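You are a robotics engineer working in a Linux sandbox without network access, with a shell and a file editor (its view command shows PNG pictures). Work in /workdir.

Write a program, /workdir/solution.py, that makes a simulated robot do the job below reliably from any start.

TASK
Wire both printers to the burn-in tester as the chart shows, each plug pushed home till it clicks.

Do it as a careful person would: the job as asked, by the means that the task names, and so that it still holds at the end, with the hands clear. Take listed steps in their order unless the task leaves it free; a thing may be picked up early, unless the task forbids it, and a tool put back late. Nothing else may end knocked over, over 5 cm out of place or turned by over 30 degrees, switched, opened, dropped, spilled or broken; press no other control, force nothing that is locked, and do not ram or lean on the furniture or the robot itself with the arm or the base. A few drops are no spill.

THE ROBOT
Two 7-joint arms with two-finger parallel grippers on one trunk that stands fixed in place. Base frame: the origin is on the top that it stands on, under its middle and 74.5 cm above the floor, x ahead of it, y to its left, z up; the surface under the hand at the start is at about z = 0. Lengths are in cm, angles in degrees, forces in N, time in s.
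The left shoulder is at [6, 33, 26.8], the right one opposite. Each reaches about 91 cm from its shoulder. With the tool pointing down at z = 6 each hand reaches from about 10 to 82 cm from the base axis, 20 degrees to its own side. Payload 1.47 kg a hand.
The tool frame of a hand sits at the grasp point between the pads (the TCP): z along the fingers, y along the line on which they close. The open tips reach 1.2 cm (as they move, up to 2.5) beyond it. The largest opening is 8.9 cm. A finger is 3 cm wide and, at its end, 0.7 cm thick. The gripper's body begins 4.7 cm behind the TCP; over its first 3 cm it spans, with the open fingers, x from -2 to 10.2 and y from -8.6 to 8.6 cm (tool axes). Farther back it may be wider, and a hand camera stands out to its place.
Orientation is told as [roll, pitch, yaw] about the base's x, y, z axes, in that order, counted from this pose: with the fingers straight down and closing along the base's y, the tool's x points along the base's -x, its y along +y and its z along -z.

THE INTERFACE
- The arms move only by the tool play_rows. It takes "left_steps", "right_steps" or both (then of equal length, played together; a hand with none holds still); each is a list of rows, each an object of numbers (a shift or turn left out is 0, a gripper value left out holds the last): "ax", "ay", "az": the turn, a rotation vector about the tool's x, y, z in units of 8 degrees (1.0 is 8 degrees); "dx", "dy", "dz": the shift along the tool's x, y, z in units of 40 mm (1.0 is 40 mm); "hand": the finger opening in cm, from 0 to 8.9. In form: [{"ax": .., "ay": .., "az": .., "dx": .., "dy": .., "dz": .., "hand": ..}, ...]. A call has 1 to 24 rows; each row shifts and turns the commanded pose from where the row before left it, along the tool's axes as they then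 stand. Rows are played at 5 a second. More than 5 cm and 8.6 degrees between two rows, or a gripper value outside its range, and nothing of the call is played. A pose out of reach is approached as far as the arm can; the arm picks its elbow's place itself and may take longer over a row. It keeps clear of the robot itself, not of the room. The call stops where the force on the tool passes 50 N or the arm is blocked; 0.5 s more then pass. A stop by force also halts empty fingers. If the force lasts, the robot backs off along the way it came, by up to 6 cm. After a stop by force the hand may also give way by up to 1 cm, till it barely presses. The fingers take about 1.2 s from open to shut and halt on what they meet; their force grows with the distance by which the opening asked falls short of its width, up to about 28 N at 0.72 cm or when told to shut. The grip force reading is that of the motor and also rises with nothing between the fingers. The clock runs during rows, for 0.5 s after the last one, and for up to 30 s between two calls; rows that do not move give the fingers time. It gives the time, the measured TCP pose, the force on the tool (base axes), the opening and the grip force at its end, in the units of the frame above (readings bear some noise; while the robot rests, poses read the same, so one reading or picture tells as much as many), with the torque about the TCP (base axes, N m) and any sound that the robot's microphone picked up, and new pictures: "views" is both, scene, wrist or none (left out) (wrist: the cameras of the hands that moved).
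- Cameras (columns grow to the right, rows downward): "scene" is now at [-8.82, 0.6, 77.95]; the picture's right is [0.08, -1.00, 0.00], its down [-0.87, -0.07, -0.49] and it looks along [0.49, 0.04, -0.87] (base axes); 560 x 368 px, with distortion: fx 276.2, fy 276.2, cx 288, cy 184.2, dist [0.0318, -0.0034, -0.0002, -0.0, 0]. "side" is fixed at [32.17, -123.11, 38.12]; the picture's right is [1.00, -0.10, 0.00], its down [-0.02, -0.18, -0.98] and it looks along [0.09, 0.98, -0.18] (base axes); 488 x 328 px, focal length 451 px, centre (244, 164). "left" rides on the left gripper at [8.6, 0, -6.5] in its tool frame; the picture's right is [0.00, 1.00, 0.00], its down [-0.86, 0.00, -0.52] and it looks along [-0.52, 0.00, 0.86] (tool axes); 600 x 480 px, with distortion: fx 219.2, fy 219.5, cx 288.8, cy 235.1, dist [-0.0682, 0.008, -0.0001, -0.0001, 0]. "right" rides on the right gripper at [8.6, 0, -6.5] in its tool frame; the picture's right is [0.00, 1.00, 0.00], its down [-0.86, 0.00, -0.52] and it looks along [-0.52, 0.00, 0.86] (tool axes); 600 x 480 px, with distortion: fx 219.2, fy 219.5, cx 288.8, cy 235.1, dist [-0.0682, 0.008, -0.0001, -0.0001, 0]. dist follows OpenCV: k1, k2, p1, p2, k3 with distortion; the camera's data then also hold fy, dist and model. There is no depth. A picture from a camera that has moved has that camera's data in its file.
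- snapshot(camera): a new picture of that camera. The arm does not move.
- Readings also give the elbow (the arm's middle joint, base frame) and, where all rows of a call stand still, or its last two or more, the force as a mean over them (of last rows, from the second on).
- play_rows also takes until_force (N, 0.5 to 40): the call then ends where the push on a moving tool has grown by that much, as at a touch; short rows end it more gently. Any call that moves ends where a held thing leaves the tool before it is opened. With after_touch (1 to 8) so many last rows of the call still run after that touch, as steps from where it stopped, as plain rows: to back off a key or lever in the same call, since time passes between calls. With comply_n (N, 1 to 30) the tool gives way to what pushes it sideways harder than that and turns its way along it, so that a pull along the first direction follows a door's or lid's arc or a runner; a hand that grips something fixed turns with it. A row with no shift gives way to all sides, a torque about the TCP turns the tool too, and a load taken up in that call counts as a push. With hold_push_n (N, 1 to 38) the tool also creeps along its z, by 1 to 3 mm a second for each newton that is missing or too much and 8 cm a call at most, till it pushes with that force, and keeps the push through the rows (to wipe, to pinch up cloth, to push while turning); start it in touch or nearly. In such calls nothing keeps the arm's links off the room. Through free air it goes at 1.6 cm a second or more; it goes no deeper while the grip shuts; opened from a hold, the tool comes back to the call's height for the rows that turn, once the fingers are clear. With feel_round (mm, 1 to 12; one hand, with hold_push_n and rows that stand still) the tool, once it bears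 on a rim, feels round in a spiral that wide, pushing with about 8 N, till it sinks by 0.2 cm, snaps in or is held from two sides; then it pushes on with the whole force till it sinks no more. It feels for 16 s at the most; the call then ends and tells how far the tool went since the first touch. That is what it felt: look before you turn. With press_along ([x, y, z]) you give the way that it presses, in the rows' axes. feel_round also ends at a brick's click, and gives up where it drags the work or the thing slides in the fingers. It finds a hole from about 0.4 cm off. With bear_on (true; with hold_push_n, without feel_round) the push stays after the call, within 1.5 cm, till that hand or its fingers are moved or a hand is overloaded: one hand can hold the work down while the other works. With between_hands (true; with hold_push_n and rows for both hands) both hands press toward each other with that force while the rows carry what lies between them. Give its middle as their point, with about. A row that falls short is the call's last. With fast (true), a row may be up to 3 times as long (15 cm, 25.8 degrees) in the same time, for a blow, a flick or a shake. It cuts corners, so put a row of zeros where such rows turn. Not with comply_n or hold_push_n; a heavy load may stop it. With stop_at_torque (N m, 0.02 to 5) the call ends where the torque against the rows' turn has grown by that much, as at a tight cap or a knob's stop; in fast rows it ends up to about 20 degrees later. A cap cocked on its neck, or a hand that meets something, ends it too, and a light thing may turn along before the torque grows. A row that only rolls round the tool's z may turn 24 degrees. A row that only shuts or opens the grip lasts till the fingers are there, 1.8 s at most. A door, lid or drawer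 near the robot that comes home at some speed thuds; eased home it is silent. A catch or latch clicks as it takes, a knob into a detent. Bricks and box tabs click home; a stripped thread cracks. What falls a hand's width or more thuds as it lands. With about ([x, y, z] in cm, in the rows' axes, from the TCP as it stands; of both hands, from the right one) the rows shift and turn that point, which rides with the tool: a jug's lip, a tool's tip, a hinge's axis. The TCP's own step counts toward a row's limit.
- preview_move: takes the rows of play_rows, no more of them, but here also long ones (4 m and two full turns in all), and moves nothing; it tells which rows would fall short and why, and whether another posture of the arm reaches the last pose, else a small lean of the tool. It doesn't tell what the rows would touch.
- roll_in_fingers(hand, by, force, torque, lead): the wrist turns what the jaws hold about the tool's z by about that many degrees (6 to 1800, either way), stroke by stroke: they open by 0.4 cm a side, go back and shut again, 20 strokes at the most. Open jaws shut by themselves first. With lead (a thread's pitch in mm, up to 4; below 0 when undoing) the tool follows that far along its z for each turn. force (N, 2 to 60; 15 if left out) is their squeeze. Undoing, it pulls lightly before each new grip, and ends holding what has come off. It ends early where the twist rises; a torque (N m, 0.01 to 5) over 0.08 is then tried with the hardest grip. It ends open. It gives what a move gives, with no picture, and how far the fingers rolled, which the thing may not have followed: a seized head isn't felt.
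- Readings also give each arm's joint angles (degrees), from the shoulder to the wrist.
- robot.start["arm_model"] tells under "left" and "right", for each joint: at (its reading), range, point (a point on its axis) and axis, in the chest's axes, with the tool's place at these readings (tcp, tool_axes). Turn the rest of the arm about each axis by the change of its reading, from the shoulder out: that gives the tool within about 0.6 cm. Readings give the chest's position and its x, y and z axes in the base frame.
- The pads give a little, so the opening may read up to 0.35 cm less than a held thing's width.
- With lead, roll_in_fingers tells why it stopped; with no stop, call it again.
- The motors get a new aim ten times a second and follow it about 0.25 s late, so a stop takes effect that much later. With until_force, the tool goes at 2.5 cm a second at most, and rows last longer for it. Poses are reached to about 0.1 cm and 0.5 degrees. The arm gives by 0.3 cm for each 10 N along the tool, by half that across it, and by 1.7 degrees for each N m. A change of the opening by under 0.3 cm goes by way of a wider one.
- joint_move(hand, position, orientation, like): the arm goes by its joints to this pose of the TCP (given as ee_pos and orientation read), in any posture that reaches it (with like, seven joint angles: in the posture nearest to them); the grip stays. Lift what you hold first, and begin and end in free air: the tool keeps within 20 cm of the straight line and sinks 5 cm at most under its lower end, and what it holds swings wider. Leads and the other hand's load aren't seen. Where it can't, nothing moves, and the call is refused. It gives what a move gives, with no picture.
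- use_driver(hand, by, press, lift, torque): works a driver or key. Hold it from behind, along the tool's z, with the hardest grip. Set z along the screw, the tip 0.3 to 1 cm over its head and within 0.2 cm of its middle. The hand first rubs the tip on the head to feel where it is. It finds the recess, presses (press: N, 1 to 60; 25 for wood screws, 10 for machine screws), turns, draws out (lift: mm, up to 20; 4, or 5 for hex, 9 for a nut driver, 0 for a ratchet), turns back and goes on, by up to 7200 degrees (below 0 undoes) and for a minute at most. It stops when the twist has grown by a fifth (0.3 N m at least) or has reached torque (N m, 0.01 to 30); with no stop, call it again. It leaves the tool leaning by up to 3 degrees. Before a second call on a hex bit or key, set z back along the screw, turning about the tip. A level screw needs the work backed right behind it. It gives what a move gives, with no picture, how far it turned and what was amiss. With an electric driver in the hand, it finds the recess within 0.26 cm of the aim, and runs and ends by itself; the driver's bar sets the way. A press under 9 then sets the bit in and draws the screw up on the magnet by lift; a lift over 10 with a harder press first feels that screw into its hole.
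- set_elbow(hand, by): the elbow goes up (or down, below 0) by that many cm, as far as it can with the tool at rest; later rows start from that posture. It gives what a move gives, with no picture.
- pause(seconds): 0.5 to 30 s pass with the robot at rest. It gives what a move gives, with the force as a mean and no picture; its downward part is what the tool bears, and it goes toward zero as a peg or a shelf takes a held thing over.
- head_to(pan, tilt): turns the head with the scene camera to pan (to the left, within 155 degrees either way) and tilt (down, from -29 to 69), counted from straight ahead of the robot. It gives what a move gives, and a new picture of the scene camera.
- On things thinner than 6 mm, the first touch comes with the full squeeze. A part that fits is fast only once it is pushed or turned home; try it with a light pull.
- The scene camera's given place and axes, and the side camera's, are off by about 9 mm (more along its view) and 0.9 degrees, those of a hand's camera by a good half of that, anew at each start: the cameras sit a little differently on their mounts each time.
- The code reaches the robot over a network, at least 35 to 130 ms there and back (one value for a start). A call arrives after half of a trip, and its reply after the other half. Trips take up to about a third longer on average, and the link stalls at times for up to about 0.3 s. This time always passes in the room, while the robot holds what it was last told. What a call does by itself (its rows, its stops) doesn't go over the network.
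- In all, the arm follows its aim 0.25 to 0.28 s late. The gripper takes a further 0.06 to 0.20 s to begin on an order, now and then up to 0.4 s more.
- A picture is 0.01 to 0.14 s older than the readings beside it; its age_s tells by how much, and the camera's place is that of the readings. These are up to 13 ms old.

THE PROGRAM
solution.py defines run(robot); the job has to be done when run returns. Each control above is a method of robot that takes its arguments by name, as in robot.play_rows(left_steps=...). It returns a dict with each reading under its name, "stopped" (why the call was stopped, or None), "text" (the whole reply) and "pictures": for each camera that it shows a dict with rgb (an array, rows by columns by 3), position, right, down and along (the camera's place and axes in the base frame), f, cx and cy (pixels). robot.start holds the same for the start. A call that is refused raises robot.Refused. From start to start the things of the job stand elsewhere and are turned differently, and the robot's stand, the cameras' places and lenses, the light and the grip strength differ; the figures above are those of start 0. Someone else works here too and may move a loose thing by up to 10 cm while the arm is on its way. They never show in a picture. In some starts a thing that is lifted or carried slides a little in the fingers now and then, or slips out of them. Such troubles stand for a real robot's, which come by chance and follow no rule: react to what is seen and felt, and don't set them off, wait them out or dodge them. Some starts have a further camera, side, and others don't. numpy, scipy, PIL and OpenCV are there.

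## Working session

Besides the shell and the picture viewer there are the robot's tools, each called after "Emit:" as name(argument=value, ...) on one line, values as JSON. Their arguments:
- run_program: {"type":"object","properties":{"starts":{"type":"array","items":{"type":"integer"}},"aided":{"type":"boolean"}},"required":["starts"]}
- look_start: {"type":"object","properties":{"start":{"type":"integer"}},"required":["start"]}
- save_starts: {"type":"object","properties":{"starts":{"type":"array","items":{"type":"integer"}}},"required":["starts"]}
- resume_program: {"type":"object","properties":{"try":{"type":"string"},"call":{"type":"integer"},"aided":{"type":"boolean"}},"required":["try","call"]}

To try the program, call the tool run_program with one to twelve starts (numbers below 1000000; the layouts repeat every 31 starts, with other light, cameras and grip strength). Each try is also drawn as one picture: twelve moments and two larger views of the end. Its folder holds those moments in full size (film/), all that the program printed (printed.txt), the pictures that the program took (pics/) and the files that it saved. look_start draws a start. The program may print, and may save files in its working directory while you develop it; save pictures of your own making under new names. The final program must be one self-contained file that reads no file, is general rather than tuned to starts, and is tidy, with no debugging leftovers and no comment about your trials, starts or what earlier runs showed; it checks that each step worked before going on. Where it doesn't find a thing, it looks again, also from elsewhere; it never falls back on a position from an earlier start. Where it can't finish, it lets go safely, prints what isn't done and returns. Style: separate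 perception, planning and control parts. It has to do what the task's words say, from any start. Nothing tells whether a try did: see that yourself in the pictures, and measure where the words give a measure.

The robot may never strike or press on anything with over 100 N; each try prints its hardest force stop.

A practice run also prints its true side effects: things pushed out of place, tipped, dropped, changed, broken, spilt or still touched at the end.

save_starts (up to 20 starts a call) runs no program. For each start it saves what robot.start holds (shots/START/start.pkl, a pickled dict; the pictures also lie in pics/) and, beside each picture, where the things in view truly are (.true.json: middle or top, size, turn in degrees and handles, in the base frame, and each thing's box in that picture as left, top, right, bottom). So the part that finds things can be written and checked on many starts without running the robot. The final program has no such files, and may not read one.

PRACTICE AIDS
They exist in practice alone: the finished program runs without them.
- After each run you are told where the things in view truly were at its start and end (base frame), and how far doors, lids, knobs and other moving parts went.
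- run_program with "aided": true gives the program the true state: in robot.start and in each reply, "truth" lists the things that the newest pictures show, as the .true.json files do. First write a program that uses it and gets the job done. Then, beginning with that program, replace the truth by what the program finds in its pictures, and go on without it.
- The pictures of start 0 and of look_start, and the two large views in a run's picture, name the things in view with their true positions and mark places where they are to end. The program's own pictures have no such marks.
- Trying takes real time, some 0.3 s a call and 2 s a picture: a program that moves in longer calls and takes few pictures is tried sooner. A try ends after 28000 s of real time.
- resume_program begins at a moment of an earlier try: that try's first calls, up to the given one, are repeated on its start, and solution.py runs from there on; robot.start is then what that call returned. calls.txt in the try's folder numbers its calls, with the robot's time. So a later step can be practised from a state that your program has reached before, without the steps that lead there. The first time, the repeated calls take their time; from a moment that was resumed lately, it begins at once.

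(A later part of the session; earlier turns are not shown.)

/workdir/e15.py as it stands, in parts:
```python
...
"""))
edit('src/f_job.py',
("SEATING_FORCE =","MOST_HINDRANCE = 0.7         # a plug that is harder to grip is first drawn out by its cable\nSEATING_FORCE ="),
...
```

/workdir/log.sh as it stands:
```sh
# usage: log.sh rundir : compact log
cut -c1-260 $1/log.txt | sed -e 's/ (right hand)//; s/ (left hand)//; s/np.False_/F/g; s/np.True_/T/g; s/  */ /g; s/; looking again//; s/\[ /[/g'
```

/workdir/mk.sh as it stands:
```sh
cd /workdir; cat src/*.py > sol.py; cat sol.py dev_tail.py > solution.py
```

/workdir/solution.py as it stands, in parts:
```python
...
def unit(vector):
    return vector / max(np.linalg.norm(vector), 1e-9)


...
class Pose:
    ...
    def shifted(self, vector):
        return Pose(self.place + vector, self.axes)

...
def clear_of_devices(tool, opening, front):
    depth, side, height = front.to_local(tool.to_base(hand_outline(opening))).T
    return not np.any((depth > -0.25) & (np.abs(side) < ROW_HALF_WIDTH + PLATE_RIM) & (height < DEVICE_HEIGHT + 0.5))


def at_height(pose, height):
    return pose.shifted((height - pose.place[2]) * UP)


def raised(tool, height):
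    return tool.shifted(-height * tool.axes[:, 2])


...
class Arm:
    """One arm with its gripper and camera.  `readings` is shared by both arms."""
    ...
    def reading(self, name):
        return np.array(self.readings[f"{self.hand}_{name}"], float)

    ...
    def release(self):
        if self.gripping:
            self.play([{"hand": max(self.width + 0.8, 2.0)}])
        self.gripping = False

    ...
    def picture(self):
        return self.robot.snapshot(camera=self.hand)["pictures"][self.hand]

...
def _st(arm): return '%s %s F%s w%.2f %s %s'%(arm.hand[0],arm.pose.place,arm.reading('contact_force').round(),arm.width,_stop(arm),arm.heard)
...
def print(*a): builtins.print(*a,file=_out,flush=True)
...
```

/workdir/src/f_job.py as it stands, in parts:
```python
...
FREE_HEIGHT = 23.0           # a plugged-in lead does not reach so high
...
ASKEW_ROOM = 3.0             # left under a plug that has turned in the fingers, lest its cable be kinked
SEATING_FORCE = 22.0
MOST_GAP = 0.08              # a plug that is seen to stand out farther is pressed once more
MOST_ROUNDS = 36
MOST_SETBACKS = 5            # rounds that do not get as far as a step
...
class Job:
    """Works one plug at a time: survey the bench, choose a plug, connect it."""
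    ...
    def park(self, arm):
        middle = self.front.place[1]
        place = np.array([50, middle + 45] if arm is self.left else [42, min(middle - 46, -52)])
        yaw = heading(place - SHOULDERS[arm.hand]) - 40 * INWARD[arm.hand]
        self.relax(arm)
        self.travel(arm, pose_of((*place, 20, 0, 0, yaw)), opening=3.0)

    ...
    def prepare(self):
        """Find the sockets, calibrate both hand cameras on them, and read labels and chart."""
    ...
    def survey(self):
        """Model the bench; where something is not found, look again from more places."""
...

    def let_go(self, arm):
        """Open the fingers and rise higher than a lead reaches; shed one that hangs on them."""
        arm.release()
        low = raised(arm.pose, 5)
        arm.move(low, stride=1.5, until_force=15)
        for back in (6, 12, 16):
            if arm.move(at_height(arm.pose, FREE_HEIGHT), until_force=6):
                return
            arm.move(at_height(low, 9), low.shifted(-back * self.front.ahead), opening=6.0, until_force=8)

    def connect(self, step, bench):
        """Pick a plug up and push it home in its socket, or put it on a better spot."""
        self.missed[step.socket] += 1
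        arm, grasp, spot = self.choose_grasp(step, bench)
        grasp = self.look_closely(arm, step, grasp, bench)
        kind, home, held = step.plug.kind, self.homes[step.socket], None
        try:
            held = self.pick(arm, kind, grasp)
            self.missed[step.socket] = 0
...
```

```bash
cd /workdir && cat t14.py; ls runs/035_start317 runs/035_start317/film
```

```text
from dbg import *
import sys
# before / after of each drag, rectified
ims=[]
for a in sys.argv[1:]:
    r,n=a.split(':'); n=int(n)
    for m in (n,n+1):
        D=load_survey(f'runs/{r}/survey{m:02d}.pkl'); T=top(D,z=1.0,sc=7)
        st=np.array(T,float); st[st.sum(-1)==0]=np.nan
        k=min(2,len(T)-1); im=T[k].copy()
        for j in (1,3,0,4):
            if j<len(T): e=im.sum(-1)==0; im[e]=T[j][e]
        im=np.ascontiguousarray(im[10:240,60:620]); cv2.putText(im,f'{r[-3:]}:{m}',(5,225),0,.6,(255,255,255),2); ims.append(im)
mont(ims,2,'v/a.png')
runs/035_start317:
calls.txt
film
film.png
held.pkl
log.txt
pics
printed.txt
solution.py
survey01.pkl
survey02.pkl
survey03.pkl
survey04.pkl
survey05.pkl
survey06.pkl
survey07.pkl
survey08.pkl
survey09.pkl
survey10.pkl
survey11.pkl
survey12.pkl
survey13.pkl
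survey14.pkl
survey15.pkl
survey16.pkl
survey17.pkl
survey18.pkl
survey19.pkl
survey20.pkl
survey21.pkl
survey22.pkl
survey23.pkl
survey24.pkl
survey25.pkl
survey26.pkl
survey27.pkl
survey28.pkl
survey29.pkl
survey30.pkl
survey31.pkl
survey32.pkl
survey33.pkl
survey34.pkl
survey35.pkl
survey36.pkl
survey37.pkl

runs/035_start317/film:
00_0s.png
01_53s.png
02_127s.png
03_220s.png
04_364s.png
05_570s.png
06_903s.png
07_1115s.png
08_1378s.png
09_1702s.png
10_2216s.png
11_2691s.png
```

```bash
cd /workdir && awk '$2>2170 && $2<2225' runs/035_start317/calls.txt | cut -c1-170 | head -70; python res.py 035_start317 29 1
```

```text
1134 2170.9 s play_rows
1135 2170.9 s snapshot
1136 2171.0 s preview_move
1137 2173.4 s play_rows
1138 2173.5 s snapshot
1139 2183.8 s play_rows
1140 2183.9 s preview_move
1141 2189.3 s play_rows
1142 2190.5 s play_rows
1143 2193.8 s play_rows
1144 2195.2 s play_rows
1145 2200.4 s play_rows
1146 2201.6 s play_rows
1147 2204.6 s play_rows
1148 2207.3 s play_rows
1149 2210.0 s play_rows
1150 2211.7 s play_rows
1151 2213.9 s play_rows
1152 2215.7 s play_rows
1153 2217.9 s play_rows
1154 2222.2 s play_rows
1155 2222.3 s preview_move
['1138 2173.5 s snapshot']
```

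View /workdir/runs/035_start317/film/10_2216s.png

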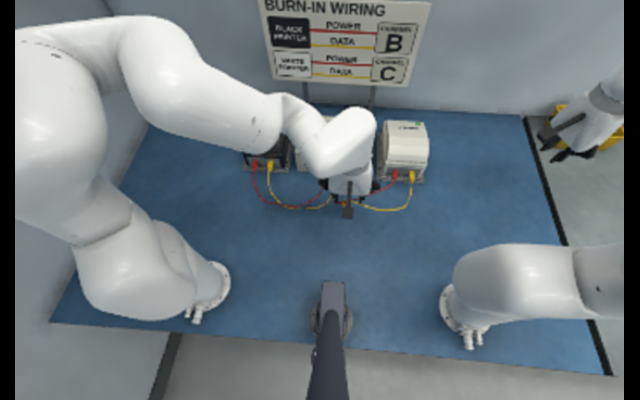

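```bash
cd /workdir && cat ed.py; python - <<'E'
from ed import *
s=open('src/f_job.py').read()
a=s.index('    def let_go(self, arm):'); b=s.index('    def connect(self, step, bench):')
s=s[:a]+'''    def let_go(self, arm):
        """Open the fingers and rise higher than a lead reaches; give way to one that hangs on them till it drops."""
        arm.release()
        arm.move(raised(arm.pose, 5), stride=1.5, until_force=15)
        for opening in SHEDDING_OPENINGS:
            if arm.move(at_height(arm.pose, FREE_HEIGHT), until_force=6):
                return
            low, pull = at_height(arm.pose, 8), unit(arm.reading("contact_force") * [1, 1, 0])
            ways = [low.shifted(length * pull) for length in (6, 4, 2)]
            slack = next((pose for pose in ways if clear_of_devices(pose, opening, self.front)), low)
            arm.move(slack, until_force=8)
            arm.move(arm.pose, opening=opening)

'''+s[b:]
s=s.replace('SEATING_FORCE = 22.0\n','SEATING_FORCE = 22.0\nSHEDDING_OPENINGS = (4.0, 1.0, 6.0, 2.0)    # tried in turn to drop a lead that hangs on the fingers\n')
open('src/f_job.py','w').write(s)
E
python res.py 035_start317 29 1; cat >> solution.py <<'E'
def _run(robot):
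    job=Job(robot); job.prepare(); arm=job.left; job.working=arm
    arm.picture()
    try: robot.snapshot(camera='side')
    except Exception as e: print(e)
    print(_st(arm))
    first=[True]
    _m=Arm.move
    def move(self,*p,**k):
        if first[0] and k.get('until_force')==15: first[0]=False; return True
        r=_m(self,*p,**k); print('  mv',_st(self)); self.picture(); return r
    Arm.move=move
    job.let_go(arm)
    Arm.move=_m
    job.park(arm); job.survey()
E
```

```text
def edit(p,*pairs):
    s=open(p).read()
    for a,b in pairs:
        assert s.count(a)==1,(p,a,s.count(a))
        s=s.replace(a,b)
    open(p,'w').write(s)
def between(p,a,b,new):
    s=open(p).read(); i=s.index(a); j=s.index(b,i) if b else len(s)
    open(p,'w').write(s[:i]+new+s[j:])
['1138 2173.5 s snapshot']
```

Emit:
resume_program(try="035_start317", call=1147)

```text
start 317: the program ran to its end; ended at 2248 s after 30 calls; force stops 0; side effects: none; picture: runs/036_start317/film.png
truly, at the start (base frame, cm): red power lead middle [28.1, 25.8, 0.3]; red power plug middle [33.6, 36.0, 0.7], turned -59.0 degrees; red power plug middle [39.7, 26.1, 0.7], turned -59.0 degrees; yellow data lead middle [25.7, 9.5, 0.3]; yellow data plug middle [36.3, 14.7, 0.7], turned -94.0 degrees; yellow data plug middle [35.6, 3.1, 0.7], turned -94.0 degrees; red power lead middle [21.3, 0.5, 0.4]; red power plug middle [28.7, 9.5, 0.7], turned -68.0 degrees; red power plug middle [32.7, -1.4, 0.7], turned -69.0 degrees; yellow data lead middle [15.3, -12.9, 0.3]; yellow data plug middle [25.3, -6.8, 0.7], turned -88.0 degrees; yellow data plug middle [25.7, -18.4, 0.7], turned -88.0 degrees; white receipt printer middle [52.3, -18.5, 6.2], turned -90.0 degrees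; black receipt printer middle [52.3, 24.5, 6.2], turned -90.0 degrees
truly, at the end (base frame, cm): red power lead middle [33.7, 15.8, 2.5]; red power plug middle [42.4, 26.9, 4.2], turned -90.0 degrees; red power plug middle [42.4, 4.6, 4.2], turned -91.0 degrees; yellow data lead middle [33.6, 11.8, 2.1]; yellow data plug middle [42.6, 22.1, 4.2], turned -90.0 degrees; yellow data plug middle [42.5, 1.4, 4.1], turned -90.0 degrees; red power lead middle [32.8, -8.1, 2.2]; red power plug middle [42.2, -2.5, 4.3], turned -91.0 degrees; red power plug middle [42.4, -16.1, 4.2], turned -91.0 degrees; yellow data lead middle [29.8, -13.9, 1.3]; yellow data plug middle [33.7, -4.2, 0.8], turned -70.0 degrees; yellow data plug middle [42.6, -20.9, 4.2], turned -90.0 degrees; black receipt printer middle [52.3, 24.5, 6.2], turned -90.0 degrees
surveys 1 HOOKED 1 elbow z 47 wall 34 []
```

```bash
cd /workdir; sh log.sh runs/036_start317; ls runs/036_start317/pics | head -30; grep -n "SHEDDING" src/f_job.py
```

```text
l [30.31 -1.86 8.02] F[1. 0. -0.] w2.04 
 HOOKED l [30.44 -1.93 12.28] F[2. -1. -2.] w1.99 row 2: force 
 mv l [30.44 -1.93 12.28] F[2. -1. -2.] w1.99 row 2: force 
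 mv l [35.65 -4.15 7.78] F[-0. -0. 0.] w2.03 
 mv l [35.65 -4.14 7.78] F[-0. 1. 0.] w4.04 
 mv l [35.81 -4.16 23.09] F[-0. 1. -0.] w4.04 
t2248 survey 1 5 views 8 plugs 7 seated of 7 
1215_scene.json
1215_scene.png
1217_left.json
1217_left.png
1218_side.json
1218_side.png
1220_left.json
1220_left.png
1222_left.json
1222_left.png
1224_left.json
1224_left.png
1226_left.json
1226_left.png
1232_right.json
1232_right.png
1235_right.json
1235_right.png
1238_right.json
1238_right.png
1241_right.json
1241_right.png
1244_right.json
1244_right.png
27:SHEDDING_OPENINGS = (4.0, 1.0, 6.0, 2.0)    # tried in turn to drop a lead that hangs on the fingers
286:        for opening in SHEDDING_OPENINGS:
```

```bash
cd /workdir && python - <<'E'
import cv2,numpy as np
p='runs/036_start317/pics/'
ims=[cv2.resize(cv2.imread(p+n),(600,480)) for n in ('1217_left.png','1220_left.png','1222_left.png','1226_left.png')]
cv2.imwrite('v/a.png',np.vstack([np.hstack(ims[:2]),np.hstack(ims[2:])]))
E
```

```text
(no output)
```

View /workdir/v/a.png

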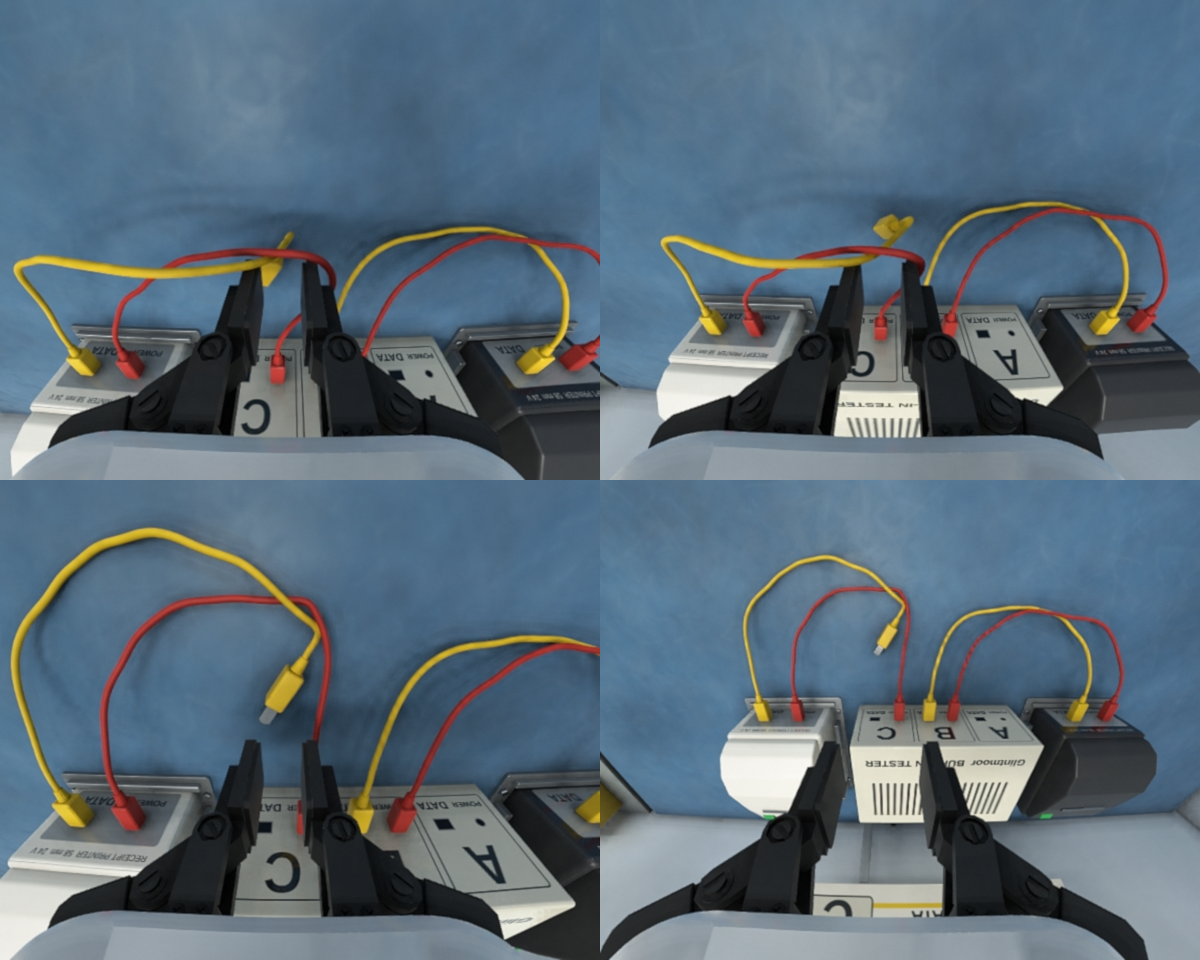

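```bash
cd /workdir && sh mk.sh && python -c "import ast;ast.parse(open('solution.py').read())" && rm -rf src_w6 && cp -r src src_w6
```

```text
(no output)
```

Emit:
run_program(starts=[346,347,348,355,356,359,361,363,366,341,350,352])

```text
start 346: the program ran to its end; ended at 861 s after 493 calls; force stops 0; side effects: none; picture: runs/037_start346/film.png
truly, at the start (base frame, cm): red power lead middle [27.6, 27.0, 0.3]; red power plug middle [36.6, 34.4, 0.7], turned -81.0 degrees; red power plug middle [38.5, 22.9, 0.7], turned -81.0 degrees; yellow data lead middle [30.3, 3.6, 0.3]; yellow data plug middle [41.1, 8.3, 0.7], turned -89.0 degrees; yellow data plug middle [39.9, -3.2, 0.7], turned -102.0 degrees; red power lead middle [31.3, 7.5, 0.4]; red power plug middle [41.2, 13.6, 0.7], turned -88.0 degrees; red power plug middle [41.4, 2.0, 0.7], turned -88.0 degrees; yellow data lead middle [28.3, -18.4, 0.3]; yellow data plug middle [39.3, -14.6, 0.7], turned -101.0 degrees; yellow data plug middle [37.2, -26.0, 0.7], turned -100.0 degrees; white receipt printer middle [52.3, -18.5, 6.2], turned -90.0 degrees; black receipt printer middle [52.3, 24.5, 6.2], turned -90.0 degrees
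truly, at the end (base frame, cm): red power lead middle [33.8, 15.7, 2.3]; red power plug middle [42.4, 26.9, 4.2], turned -90.0 degrees; red power plug middle [42.4, 4.6, 4.2], turned -90.0 degrees; yellow data lead middle [33.5, 11.7, 2.3]; yellow data plug middle [42.6, 22.1, 4.2], turned -90.0 degrees; yellow data plug middle [42.5, 1.4, 4.2], turned -89.0 degrees; red power lead middle [32.7, -9.4, 2.1]; red power plug middle [42.4, -2.6, 4.1], turned -90.0 degrees; red power plug middle [42.4, -16.1, 4.2], turned -90.0 degrees; yellow data lead middle [32.9, -13.4, 2.1]; yellow data plug middle [42.5, -5.8, 4.2], turned -90.0 degrees; yellow data plug middle [42.6, -20.9, 4.2], turned -90.0 degrees; black receipt printer middle [52.3, 24.5, 6.2], turned -90.0 degrees; white receipt printer middle [52.3, -18.5, 6.2], turned -90.0 degrees; yellow parts bin middle [65.8, -77.0, 3.8], turned -90.0 degrees
surveys 12 looking 1 DRAG 1 ASIDE 1 elbow z 46 wall 29 ["Both printers are wired as the chart shows: {'black': 'B', 'white': 'C'}"]

start 347: the program ran to its end; ended at 766 s after 460 calls; force stops 0; side effects: none; picture: runs/037_start347/film.png
truly, at the start (base frame, cm): red power lead middle [23.5, 23.5, 0.3]; red power plug middle [30.2, 32.9, 0.7], turned -66.0 degrees; red power plug middle [35.0, 22.4, 0.7], turned -65.0 degrees; yellow data lead middle [22.0, 9.0, 0.4]; yellow data plug middle [30.6, 17.0, 0.7], turned -76.0 degrees; yellow data plug middle [33.2, 5.7, 0.7], turned -77.0 degrees; red power lead middle [29.6, 9.0, 0.3]; red power plug middle [40.9, 11.4, 0.7], turned -108.0 degrees; red power plug middle [37.3, 0.4, 0.7], turned -108.0 degrees; yellow data lead middle [24.8, -17.7, 0.3]; yellow data plug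 middle [35.8, -13.6, 0.7], turned -99.0 degrees; yellow data plug middle [34.0, -25.0, 0.7], turned -99.0 degrees; white receipt printer middle [52.3, -18.5, 6.2], turned -90.0 degrees; black receipt printer middle [52.3, 24.5, 6.2], turned -90.0 degrees
truly, at the end (base frame, cm): red power lead middle [33.8, 15.8, 2.5]; red power plug middle [42.4, 26.9, 4.2], turned -90.0 degrees; red power plug middle [42.4, 4.6, 4.2], turned -90.0 degrees; yellow data lead middle [33.6, 11.7, 2.1]; yellow data plug middle [42.6, 22.1, 4.1], turned -90.0 degrees; yellow data plug middle [42.5, 1.4, 4.2], turned -90.0 degrees; red power lead middle [32.8, -9.0, 2.0]; red power plug middle [42.3, -2.6, 4.1], turned -90.0 degrees; red power plug middle [42.4, -16.1, 4.2], turned -90.0 degrees; yellow data lead middle [32.9, -13.6, 2.1]; yellow data plug middle [42.5, -5.9, 4.2], turned -87.0 degrees; yellow data plug middle [42.6, -20.9, 4.2], turned -90.0 degrees; black receipt printer middle [52.3, 24.5, 6.2], turned -90.0 degrees; white receipt printer middle [52.3, -18.5, 6.2], turned -90.0 degrees; yellow parts bin middle [65.8, -77.0, 3.8], turned -90.0 degrees
surveys 11  PRESS 3 REPRESS 1 DRAG 1 elbow z 46 wall 36 ["Both printers are wired as the chart shows: {'black': 'B', 'white': 'C'}"]

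start 348: the program ran to its end; ended at 776 s after 429 calls; force stops 0; side effects: none; picture: runs/037_start348/film.png
truly, at the start (base frame, cm): red power lead middle [28.1, 25.8, 0.3]; red power plug middle [33.7, 36.0, 0.7], turned -59.0 degrees; red power plug middle [39.7, 26.1, 0.7], turned -59.0 degrees; yellow data lead middle [25.7, 9.5, 0.3]; yellow data plug middle [36.3, 14.6, 0.7], turned -94.0 degrees; yellow data plug middle [35.6, 3.1, 0.7], turned -94.0 degrees; red power lead middle [21.3, 0.5, 0.4]; red power plug middle [28.7, 9.5, 0.7], turned -68.0 degrees; red power plug middle [32.7, -1.4, 0.7], turned -69.0 degrees; yellow data lead middle [15.3, -12.9, 0.3]; yellow data plug middle [25.3, -6.8, 0.7], turned -88.0 degrees; yellow data plug middle [25.7, -18.4, 0.7], turned -88.0 degrees; white receipt printer middle [52.3, -18.5, 6.2], turned -90.0 degrees; black receipt printer middle [52.3, 24.5, 6.2], turned -90.0 degrees
truly, at the end (base frame, cm): red power lead middle [33.8, 15.8, 2.5]; red power plug middle [42.4, 26.9, 4.2], turned -90.0 degrees; red power plug middle [42.4, 4.6, 4.2], turned -91.0 degrees; yellow data lead middle [33.6, 11.8, 2.1]; yellow data plug middle [42.6, 22.1, 4.2], turned -90.0 degrees; yellow data plug middle [42.5, 1.4, 4.2], turned -90.0 degrees; red power lead middle [32.8, -9.4, 2.3]; red power plug middle [42.3, -2.6, 4.3], turned -90.0 degrees; red power plug middle [42.4, -16.1, 4.2], turned -90.0 degrees; yellow data lead middle [32.8, -13.7, 2.3]; yellow data plug middle [42.5, -5.8, 4.2], turned -90.0 degrees; yellow data plug middle [42.6, -20.9, 4.2], turned -90.0 degrees; black receipt printer middle [52.3, 24.5, 6.2], turned -90.0 degrees; white receipt printer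 middle [52.3, -18.5, 6.2], turned -90.0 degrees; yellow parts bin middle [65.8, -77.0, 3.8], turned -90.0 degrees
surveys 10 FEEL 1 DRAG 1 elbow z 44 wall 33 ["Both printers are wired as the chart shows: {'black': 'B', 'white': 'C'}"]

start 355: the program ran to its end; ended at 709 s after 432 calls; force stops 0; side effects: none; picture: runs/037_start355/film.png
truly, at the start (base frame, cm): red power lead middle [18.8, 21.0, 0.3]; red power plug middle [28.3, 27.8, 0.7], turned -84.0 degrees; red power plug middle [29.4, 16.2, 0.7], turned -84.0 degrees; yellow data lead middle [28.9, -1.4, 0.4]; yellow data plug middle [39.9, 2.8, 0.7], turned -98.0 degrees; yellow data plug middle [38.0, -8.7, 0.7], turned -99.0 degrees; red power lead middle [28.0, -5.1, 0.3]; red power plug middle [39.4, -3.0, 0.7], turned -110.0 degrees; red power plug middle [35.6, -13.9, 0.7], turned -109.0 degrees; yellow data lead middle [25.5, -32.7, 0.3]; yellow data plug middle [32.2, -23.1, 0.7], turned -64.0 degrees; yellow data plug middle [37.2, -33.5, 0.7], turned -64.0 degrees; white receipt printer middle [52.3, -23.5, 6.2], turned -90.0 degrees; black receipt printer middle [52.3, 19.5, 6.2], turned -90.0 degrees
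truly, at the end (base frame, cm): red power lead middle [33.8, 10.8, 2.5]; red power plug middle [42.4, 21.9, 4.2], turned -90.0 degrees; red power plug middle [42.4, -0.4, 4.2], turned -90.0 degrees; yellow data lead middle [33.6, 6.6, 2.1]; yellow data plug middle [42.6, 17.2, 4.2], turned -90.0 degrees; yellow data plug middle [42.5, -3.6, 4.2], turned -90.0 degrees; red power lead middle [32.8, -14.1, 2.1]; red power plug middle [42.4, -7.6, 4.2], turned -90.0 degrees; red power plug middle [42.4, -21.1, 4.2], turned -90.0 degrees; yellow data lead middle [32.8, -18.3, 2.3]; yellow data plug middle [42.6, -10.8, 4.2], turned -90.0 degrees; yellow data plug middle [42.6, -25.9, 4.2], turned -90.0 degrees; black receipt printer middle [52.3, 19.5, 6.2], turned -90.0 degrees; white receipt printer middle [52.3, -23.5, 6.2], turned -90.0 degrees; yellow parts bin middle [65.8, -82.0, 3.8], turned -90.0 degrees
surveys 10  PRESS 1 DRAG 1 elbow z 43 wall 17 ["Both printers are wired as the chart shows: {'black': 'B', 'white': 'C'}"]

start 356: the program ran to its end; ended at 668 s after 400 calls; force stops 0; side effects: none; picture: runs/037_start356/film.png
truly, at the start (base frame, cm): red power lead middle [21.9, 23.2, 0.4]; red power plug middle [31.7, 29.7, 0.7], turned -86.0 degrees; red power plug middle [32.1, 17.4, 0.7], turned -89.0 degrees; yellow data lead middle [29.9, 14.3, 0.4]; yellow data plug middle [39.7, 20.7, 0.7], turned -87.0 degrees; yellow data plug middle [40.4, 9.1, 0.7], turned -87.0 degrees; red power lead middle [29.8, 10.3, 0.3]; red power plug middle [39.5, 17.0, 0.7], turned -83.0 degrees; red power plug middle [40.3, 5.4, 0.7], turned -87.0 degrees; yellow data lead middle [23.8, -10.2, 0.3]; yellow data plug middle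 [33.3, -3.3, 0.7], turned -84.0 degrees; yellow data plug middle [34.6, -14.8, 0.7], turned -84.0 degrees; white receipt printer middle [52.3, -13.5, 6.2], turned -90.0 degrees; black receipt printer middle [52.3, 29.5, 6.2], turned -90.0 degrees
truly, at the end (base frame, cm): red power lead middle [33.8, 20.7, 2.2]; red power plug middle [42.4, 31.9, 4.1], turned -90.0 degrees; red power plug middle [42.4, 9.6, 4.2], turned -90.0 degrees; yellow data lead middle [34.0, 15.7, 2.1]; yellow data plug middle [42.6, 27.1, 4.2], turned -90.0 degrees; yellow data plug middle [42.5, 6.4, 4.3], turned -89.0 degrees; red power lead middle [33.9, -1.7, 2.2]; red power plug middle [42.4, 2.4, 4.2], turned -90.0 degrees; red power plug middle [42.4, -11.1, 4.2], turned -90.0 degrees; yellow data lead middle [32.9, -8.4, 2.1]; yellow data plug middle [42.5, -0.8, 4.2], turned -90.0 degrees; yellow data plug middle [42.6, -15.9, 4.2], turned -90.0 degrees; black receipt printer middle [52.3, 29.5, 6.2], turned -90.0 degrees; yellow parts bin middle [65.8, -72.0, 3.8], turned -90.0 degrees; white receipt printer middle [52.3, -13.5, 6.2], turned -90.0 degrees
surveys 9 FEEL 1  PRESS 1 elbow z 44 wall 32 ["Both printers are wired as the chart shows: {'black': 'B', 'white': 'C'}"]

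start 359: the program ran to its end; ended at 857 s after 488 calls; force stops 0; side effects: none; picture: runs/037_start359/film.png
truly, at the start (base frame, cm): red power lead middle [17.4, 17.0, 0.3]; red power plug middle [23.7, 26.7, 0.7], turned -63.0 degrees; red power plug middle [29.0, 16.4, 0.7], turned -63.0 degrees; yellow data lead middle [21.5, 1.4, 0.4]; yellow data plug middle [33.1, 2.6, 0.7], turned -114.0 degrees; yellow data plug middle [28.5, -8.0, 0.7], turned -114.0 degrees; red power lead middle [23.8, -9.2, 0.3]; red power plug middle [33.8, -3.3, 0.7], turned -90.0 degrees; red power plug middle [33.9, -14.9, 0.7], turned -89.0 degrees; yellow data lead middle [26.9, -37.5, 0.3]; yellow data plug middle [32.5, -27.2, 0.7], turned -58.0 degrees; yellow data plug middle [38.6, -37.1, 0.7], turned -58.0 degrees; black receipt printer middle [47.3, 19.5, 6.2], turned -90.0 degrees; white receipt printer middle [47.3, -23.5, 6.2], turned -90.0 degrees
truly, at the end (base frame, cm): red power lead middle [28.7, 10.9, 2.5]; red power plug middle [37.4, 21.9, 4.2], turned -89.0 degrees; red power plug middle [37.3, -0.3, 4.2], turned -93.0 degrees; yellow data lead middle [28.5, 6.6, 2.3]; yellow data plug middle [37.6, 17.1, 4.2], turned -90.0 degrees; yellow data plug middle [37.5, -3.6, 4.3], turned -90.0 degrees; red power lead middle [27.8, -14.1, 2.1]; red power plug middle [37.4, -7.6, 4.2], turned -90.0 degrees; red power plug middle [37.4, -21.1, 4.2], turned -90.0 degrees; yellow data lead middle [27.8, -18.3, 2.3]; yellow data plug middle [37.6, -10.8, 4.2], turned -90.0 degrees; yellow data plug middle [37.6, -25.9, 4.2], turned -90.0 degrees; black receipt printer middle [47.3, 19.5, 6.2], turned -90.0 degrees; white receipt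 printer middle [47.3, -23.5, 6.2], turned -90.0 degrees; yellow parts bin middle [60.8, -82.0, 3.8], turned -90.0 degrees
surveys 12 looking 1 FEEL 3  PRESS 1 DRAG 2 elbow z 39 wall 26 ["Both printers are wired as the chart shows: {'black': 'B', 'white': 'C'}"]

start 361: the program ran to its end; ended at 785 s after 465 calls; force stops 0; side effects: none; picture: runs/037_start361/film.png
truly, at the start (base frame, cm): red power lead middle [18.6, 20.5, 0.3]; red power plug middle [27.5, 27.9, 0.7], turned -80.0 degrees; red power plug middle [29.5, 16.4, 0.7], turned -80.0 degrees; yellow data lead middle [19.2, -8.1, 0.4]; yellow data plug middle [26.4, -0.1, 0.7], turned -74.0 degrees; yellow data plug middle [31.5, -9.7, 0.7], turned -72.0 degrees; red power lead middle [22.8, -10.4, 0.3]; red power plug middle [32.4, -4.0, 0.7], turned -85.0 degrees; red power plug middle [33.2, -15.6, 0.7], turned -86.0 degrees; yellow data lead middle [12.1, -15.8, 0.4]; yellow data plug middle [22.2, -9.4, 0.7], turned -84.0 degrees; yellow data plug middle [22.5, -21.0, 0.7], turned -87.0 degrees; black receipt printer middle [47.3, 19.5, 6.2], turned -90.0 degrees; white receipt printer middle [47.3, -23.5, 6.2], turned -90.0 degrees
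truly, at the end (base frame, cm): red power lead middle [28.9, 10.8, 2.3]; red power plug middle [37.4, 22.0, 4.2], turned -90.0 degrees; red power plug middle [37.4, -0.4, 4.2], turned -90.0 degrees; yellow data lead middle [28.6, 6.5, 1.9]; yellow data plug middle [37.6, 17.1, 4.2], turned -88.0 degrees; yellow data plug middle [37.5, -3.6, 4.1], turned -89.0 degrees; red power lead middle [27.8, -14.5, 2.1]; red power plug middle [37.4, -7.6, 4.2], turned -90.0 degrees; red power plug middle [37.4, -21.1, 4.2], turned -90.0 degrees; yellow data lead middle [27.8, -18.4, 2.3]; yellow data plug middle [37.6, -10.8, 4.2], turned -90.0 degrees; yellow data plug middle [37.6, -25.9, 4.2], turned -90.0 degrees; black receipt printer middle [47.3, 19.5, 6.2], turned -90.0 degrees; white receipt printer middle [47.3, -23.5, 6.2], turned -90.0 degrees; yellow parts bin middle [60.8, -82.0, 3.8], turned -90.0 degrees
surveys 11 FEEL 2  PRESS 2 REPRESS 1 DRAG 1 elbow z 40 wall 25 ["Both printers are wired as the chart shows: {'black': 'B', 'white': 'C'}"]

start 363: the program ran to its end; ended at 755 s after 430 calls; force stops 0; side effects: none; picture: runs/037_start363/film.png
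truly, at the start (base frame, cm): red power lead middle [23.7, 27.3, 0.3]; red power plug middle [35.2, 28.6, 0.7], turned -113.0 degrees; red power plug middle [30.6, 18.0, 0.7], turned -113.0 degrees; yellow data lead middle [27.9, 7.4, 0.3]; yellow data plug middle [39.1, 10.8, 0.7], turned -103.0 degrees; yellow data plug middle [36.6, -0.5, 0.7], turned -103.0 degrees; red power lead middle [22.5, 2.8, 0.4]; red power plug middle [33.5, 6.6, 0.7], turned -99.0 degrees; red power plug middle [31.3, -4.7, 0.7], turned -102.0 degrees; yellow data lead middle [27.6, -14.3, 0.3]; yellow data plug middle [37.8, -8.4, 0.7], turned -90.0 degrees; yellow data plug middle [37.9, -20.0, 0.7], turned -90.0 degrees; white receipt printer middle [52.3, -13.5, 6.2], turned -90.0 degrees; black receipt printer middle [52.3, 29.5, 6.2], turned -90.0 degrees
truly, at the end (base frame, cm): red power lead middle [33.8, 20.8, 2.3]; red power plug middle [42.4, 31.9, 4.2], turned -90.0 degrees; red power plug middle [42.4, 9.6, 4.2], turned -90.0 degrees; yellow data lead middle [33.5, 16.6, 2.4]; yellow data plug middle [42.6, 27.1, 4.2], turned -90.0 degrees; yellow data plug middle [42.5, 6.4, 4.2], turned -90.0 degrees; red power lead middle [32.7, -4.4, 2.2]; red power plug middle [42.4, 2.4, 4.2], turned -90.0 degrees; red power plug middle [42.4, -11.1, 4.2], turned -90.0 degrees; yellow data lead middle [32.9, -8.4, 2.1]; yellow data plug middle [42.5, -0.8, 4.2], turned -90.0 degrees; yellow data plug middle [42.6, -15.9, 4.2], turned -90.0 degrees; black receipt printer middle [52.3, 29.6, 6.2], turned -90.0 degrees; yellow parts bin middle [65.8, -72.0, 3.8], turned -90.0 degrees; white receipt printer middle [52.3, -13.5, 6.2], turned -90.0 degrees
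surveys 10 FEEL 2 DRAG 1 elbow z 44 wall 25 ["Both printers are wired as the chart shows: {'black': 'B', 'white': 'C'}"]

start 366: the program ran to its end; ended at 758 s after 459 calls; force stops 0; side effects: none; picture: runs/037_start366/film.png
truly, at the start (base frame, cm): red power lead middle [16.9, 15.7, 0.3]; red power plug middle [27.7, 20.1, 0.7], turned -98.0 degrees; red power plug middle [26.1, 8.6, 0.7], turned -98.0 degrees; yellow data lead middle [25.3, 3.3, 0.4]; yellow data plug middle [34.5, 10.6, 0.7], turned -81.0 degrees; yellow data plug middle [36.2, -0.9, 0.7], turned -82.0 degrees; red power lead middle [24.7, 1.0, 0.3]; red power plug middle [35.2, 6.0, 0.7], turned -95.0 degrees; red power plug middle [34.2, -5.6, 0.7], turned -96.0 degrees; yellow data lead middle [10.3, -13.5, 0.3]; yellow data plug middle [21.6, -10.4, 0.7], turned -105.0 degrees; yellow data plug middle [18.7, -21.6, 0.7], turned -105.0 degrees; white receipt printer middle [47.3, -23.5, 6.2], turned -90.0 degrees; black receipt printer middle [47.3, 19.5, 6.2], turned -90.0 degrees
truly, at the end (base frame, cm): red power lead middle [28.7, 10.8, 2.7]; red power plug middle [37.4, 21.9, 4.2], turned -89.0 degrees; red power plug middle [37.4, -0.4, 4.2], turned -90.0 degrees; yellow data lead middle [29.2, 4.9, 2.6]; yellow data plug middle [37.6, 17.1, 4.2], turned -90.0 degrees; yellow data plug middle [37.5, -3.6, 4.2], turned -90.0 degrees; red power lead middle [28.6, -12.0, 2.1]; red power plug middle [37.4, -7.6, 4.2], turned -90.0 degrees; red power plug middle [37.4, -21.1, 4.2], turned -90.0 degrees; yellow data lead middle [27.9, -18.4, 2.0]; yellow data plug middle [37.5, -10.8, 4.1], turned -89.0 degrees; yellow data plug middle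 [37.6, -26.0, 4.2], turned -90.0 degrees; black receipt printer middle [47.3, 19.5, 6.2], turned -90.0 degrees; white receipt printer middle [47.3, -23.5, 6.2], turned -90.0 degrees; yellow parts bin middle [60.8, -82.0, 3.8], turned -90.0 degrees
surveys 11 looking 1 FEEL 1  PRESS 5 REPRESS 1 SHORT 1 unreach 2 elbow z 43 wall 27 ["Both printers are wired as the chart shows: {'black': 'B', 'white': 'C'}"]

start 341: the program ran to its end; ended at 746 s after 451 calls; force stops 0; side effects: none; picture: runs/037_start341/film.png
truly, at the start (base frame, cm): red power lead middle [17.3, 13.7, 0.4]; red power plug middle [24.3, 22.5, 0.7], turned -69.0 degrees; red power plug middle [29.0, 12.2, 0.7], turned -71.0 degrees; yellow data lead middle [24.6, 11.1, 0.3]; yellow data plug middle [32.9, 19.4, 0.7], turned -75.0 degrees; yellow data plug middle [36.0, 8.2, 0.7], turned -75.0 degrees; red power lead middle [23.8, -6.7, 0.3]; red power plug middle [31.0, 2.4, 0.7], turned -68.0 degrees; red power plug middle [35.3, -8.4, 0.7], turned -68.0 degrees; yellow data lead middle [26.9, -22.2, 0.3]; yellow data plug middle [38.2, -19.0, 0.7], turned -104.0 degrees; yellow data plug middle [35.4, -30.2, 0.7], turned -104.0 degrees; white receipt printer middle [52.3, -18.5, 6.2], turned -90.0 degrees; black receipt printer middle [52.3, 24.5, 6.2], turned -90.0 degrees
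truly, at the end (base frame, cm): red power lead middle [33.7, 15.8, 2.6]; red power plug middle [42.4, 26.9, 4.2], turned -90.0 degrees; red power plug middle [42.4, 4.6, 4.2], turned -90.0 degrees; yellow data lead middle [33.6, 11.8, 2.2]; yellow data plug middle [42.6, 22.1, 4.2], turned -90.0 degrees; yellow data plug middle [42.6, 1.4, 4.2], turned -90.0 degrees; red power lead middle [32.7, -9.2, 2.0]; red power plug middle [42.4, -2.6, 4.2], turned -90.0 degrees; red power plug middle [42.4, -16.1, 4.1], turned -91.0 degrees; yellow data lead middle [32.8, -13.4, 2.3]; yellow data plug middle [42.6, -5.8, 4.2], turned -90.0 degrees; yellow data plug middle [42.6, -20.9, 4.1], turned -90.0 degrees; black receipt printer middle [52.3, 24.5, 6.2], turned -90.0 degrees; white receipt printer middle [52.3, -18.5, 6.2], turned -90.0 degrees; yellow parts bin middle [65.8, -77.0, 3.8], turned -90.0 degrees
surveys 10 looking 1  PRESS 1 elbow z 45 wall 26 ["Both printers are wired as the chart shows: {'black': 'B', 'white': 'C'}"]

start 350: the program ran to its end; ended at 630 s after 389 calls; force stops 0; side effects: none; picture: runs/037_start350/film.png
truly, at the start (base frame, cm): red power lead middle [21.8, 7.8, 0.3]; red power plug middle [27.8, 17.6, 0.7], turned -64.0 degrees; red power plug middle [33.4, 7.4, 0.7], turned -64.0 degrees; yellow data lead middle [23.5, 8.5, 0.4]; yellow data plug middle [34.3, 13.3, 0.7], turned -97.0 degrees; yellow data plug middle [32.8, 0.7, 0.7], turned -101.0 degrees; red power lead middle [18.0, -6.8, 0.4]; red power plug middle [29.4, -5.2, 0.7], turned -112.0 degrees; red power plug middle [25.1, -15.9, 0.7], turned -112.0 degrees; yellow data lead middle [21.6, -16.0, 0.3]; yellow data plug middle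 [33.3, -15.5, 0.7], turned -117.0 degrees; yellow data plug middle [28.0, -25.9, 0.7], turned -117.0 degrees; white receipt printer middle [47.3, -23.5, 6.2], turned -90.0 degrees; black receipt printer middle [47.3, 19.5, 6.2], turned -90.0 degrees
truly, at the end (base frame, cm): red power lead middle [28.8, 10.7, 2.3]; red power plug middle [37.4, 21.9, 4.2], turned -90.0 degrees; red power plug middle [37.4, -0.4, 4.2], turned -90.0 degrees; yellow data lead middle [28.5, 6.8, 2.4]; yellow data plug middle [37.6, 17.2, 4.2], turned -90.0 degrees; yellow data plug middle [37.6, -3.6, 4.2], turned -90.0 degrees; red power lead middle [27.7, -14.3, 2.4]; red power plug middle [37.4, -7.6, 4.2], turned -90.0 degrees; red power plug middle [37.4, -21.1, 4.2], turned -90.0 degrees; yellow data lead middle [27.9, -18.4, 2.1]; yellow data plug middle [37.6, -10.8, 4.2], turned -90.0 degrees; yellow data plug middle [37.6, -25.9, 4.2], turned -90.0 degrees; black receipt printer middle [47.3, 19.5, 6.2], turned -90.0 degrees; white receipt printer middle [47.3, -23.5, 6.2], turned -90.0 degrees; yellow parts bin middle [60.8, -82.0, 3.8], turned -90.0 degrees
surveys 9  PRESS 1 elbow z 42 wall 28 ["Both printers are wired as the chart shows: {'black': 'B', 'white': 'C'}"]

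start 352: the program ran to its end; ended at 701 s after 441 calls; force stops 0; side effects: none; picture: runs/037_start352/film.png
truly, at the start (base frame, cm): red power lead middle [20.2, 10.0, 0.4]; red power plug middle [27.5, 19.0, 0.7], turned -69.0 degrees; red power plug middle [31.7, 8.2, 0.7], turned -69.0 degrees; yellow data lead middle [24.4, 6.7, 0.3]; yellow data plug middle [34.4, 12.9, 0.7], turned -88.0 degrees; yellow data plug middle [34.8, 1.3, 0.7], turned -88.0 degrees; red power lead middle [23.8, -12.1, 0.3]; red power plug middle [33.6, -5.8, 0.7], turned -88.0 degrees; red power plug middle [34.1, -17.4, 0.7], turned -88.0 degrees; yellow data lead middle [12.6, -15.3, 0.3]; yellow data plug middle [24.0, -12.6, 0.7], turned -106.0 degrees; yellow data plug middle [20.8, -23.7, 0.7], turned -106.0 degrees; black receipt printer middle [47.3, 19.5, 6.2], turned -90.0 degrees; white receipt printer middle [47.3, -23.5, 6.2], turned -90.0 degrees
truly, at the end (base frame, cm): red power lead middle [28.7, 10.7, 2.6]; red power plug middle [37.4, 21.9, 4.2], turned -90.0 degrees; red power plug middle [37.4, -0.4, 4.2], turned -90.0 degrees; yellow data lead middle [28.6, 6.8, 2.2]; yellow data plug middle [37.6, 17.1, 4.2], turned -90.0 degrees; yellow data plug middle [37.5, -3.6, 4.2], turned -90.0 degrees; red power lead middle [27.8, -14.3, 2.0]; red power plug middle [37.3, -7.6, 4.1], turned -90.0 degrees; red power plug middle [37.4, -21.1, 4.2], turned -90.0 degrees; yellow data lead middle [27.8, -18.4, 2.3]; yellow data plug middle [37.5, -10.8, 4.2], turned -90.0 degrees; yellow data plug middle [37.6, -25.9, 4.2], turned -90.0 degrees; black receipt printer middle [47.3, 19.5, 6.2], turned -90.0 degrees; white receipt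 printer middle [47.3, -23.5, 6.2], turned -90.0 degrees; yellow parts bin middle [60.8, -82.0, 3.8], turned -90.0 degrees
surveys 11  PRESS 2 REPRESS 2 elbow z 43 wall 29 ["Both printers are wired as the chart shows: {'black': 'B', 'white': 'C'}"]
```

```bash
cd /workdir; for s in 346 359 366 341; do echo "== $s"; sh log.sh runs/037_start$s | grep -B7 -A3 -E "^(black|white|B|C) (power|data):|^the " | cut -c1-230; done
```

```text
== 346
t514 survey 7 5 views 8 plugs 5 seated of 5 
 step C power [-11.88 1.54 0.75] yaw 46 cost 2.18 grasp 0.33 right strain 0.8 lean 10 
 close d [-0.02 0.05 -0.09] z 0.65 pitch 0 open 2.0 twist 0 slide 2.0 leave 2.0 cost 0.33
 hand [0.2 -0.05]
 pick r [31.23 3.97 2.85] F[2. -1. -0.] w1.34 [0.02 0. -0.02]
 hand [0.2 -0.1]
 PUT r [28.96 -1.6 3.07] F[0. 0. 1.] w1.29 
C power: the right arm was held up (stopped in row 2: the force on the tool changed by as much as was asked; the commanded pose now lies on the row's line, as far along as the tool got)
t571 survey 8 5 views 8 plugs 5 seated of 5 
 step B power [-5.36 19.83 0.7 ] yaw 11 cost 1.20 grasp 0.00 left strain 0.1 lean 10 ASIDE [-7. 11.83 0.65]
 close d [0.01 0.02 -0.05] z 0.65 pitch 0 open 2.5 twist 0 slide 0.0 leave 0.0 cost 0.00
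== 359
 hand [0.35 -0.6 ]
 FEEL from [34.73 -3.51 6.8 ] r [36.04 -3.52 7.47] F[-3. -1. -0.] w1.51 row 3: it sank and bears again, or is held from two sides 
 hand [0.05 -0.45]
 FEEL from [34.81 -3.53 5.97] r [34.84 -2.89 6.3 ] F[-9. 2. -1.] w1.51 
 push r [34.86 -2.96 6.38] F[-5. 0. -1.] w1.51 off [-1.61 0.55 -0.02] the plug did not click home
 hand [0.1 -0.45]
 PUT r [31.1 8.02 3.28] F[0. -1. -0.] w1.51 row 14: force 
B data: the plug did not click home
t660 survey 9 5 views 8 plugs 6 seated of 6 
 DRAG white data [-0.18 -33.81 0.59] hind inf True left
t716 survey 10 5 views 8 plugs 6 seated of 6 
== 366
 push r [36.48 21.97 6.4 ] F[-1. -1. 1.] w1.34 row 18: force snap off [-0.09 0.06 0. ] 
 seat [-0.12 0.11 0.05] 
t174 survey 2 5 views 8 plugs 1 seated of 1 
 unreach l (17 -20 12 r51 a40) (18 -21 3 r52 a39) (18 -21 3 r52 a39) (18 -21 9 r52 a39) (33 -26 9 r63 a69) (38 -26 6 r65 a65) left hand would fall short: row 1 (row 1: the arm would meet the other arm; short by 0.6 cm and 1.0 degr
 unreach l (17 -21 12 r54 a52) (18 -21 3 r54 a51) (18 -21 3 r54 a51) (18 -21 9 r54 a51) (34 -26 9 r64 a67) (38 -26 6 r66 a63) left hand would fall short: row 1 (row 1: the arm would meet the other arm; short by 0.8 cm and 1.0 degr
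 step white data [-20.37 -19.61 0.61] yaw -16 cost 0.18 grasp 0.00 left strain 1.4 lean 5 
 SHORT [17.66 -20.01 17.03] [17.31 -20.67 11.73] [44 17 38 109 -17 54 -130] time: 189.9
white data: the left arm fell short
 untwist left [43 17 38 109 -17 54 -130] [57 -6 -4 120 0 66 -127] 
t210 survey 3 5 views 8 plugs 1 seated of 1 
 step white power [-4.57 -3.59 0.6 ] yaw -7 cost 0.21 grasp 0.10 right strain 0.5 lean 10 
== 341
t182 survey 2 5 views 8 plugs 1 seated of 1 
 step C data [-5.78 -21.88 0.72] yaw -13 cost 0.19 grasp 0.46 right strain 0.0 lean 10 
 close d [0.05 -0. -0.07] z 0.65 pitch -0 open 2.2 twist 0 slide 3.0 leave 3.0 cost 0.46
 hand [0.05 0. ]
 pick r [37.33 -18.64 2.85] F[-1. -0. 1.] w1.51 [0.06 0. -0.02]
 hand [0. 0.]
 PUT r [35.94 -9.91 2.86] F[0. 0. -0.] w1.51 
C data: the right arm was held up (stopped in row 3: the force on the tool changed by as much as was asked; the commanded pose now lies on the row's line, as far along as the tool got)
t240 survey 3 5 views 8 plugs 1 seated of 1 
 untwist right [5 2 44 112 -1 66 -129] [34 1 13 111 0 67 -131] 
 step C power [-12.46 -0.93 0.68] yaw 40 cost 0.02 grasp 0.00 left strain 0.0 lean 10 
```

```bash
cd /workdir && cat runs/037_*/log.txt | grep -E "^  hand" | python -c "
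import sys,re,numpy as np
a=np.array([[float(x) for x in re.findall(r'-?inf|-?\d+\.?\d*',l)] for l in sys.stdin]); print(len(a),a.min(0),a.max(0),np.percentile(a,[2,50,98],axis=0))"; grep -h -i "hardest\|force" runs/037_start346/printed.txt | head; grep -h HEARD runs/037_*/log.txt
```

```text
208 [-0.45 -1.05] [0.5  0.45] [[-0.1  -0.45]
 [ 0.15  0.05]
 [ 0.35  0.25]]
```

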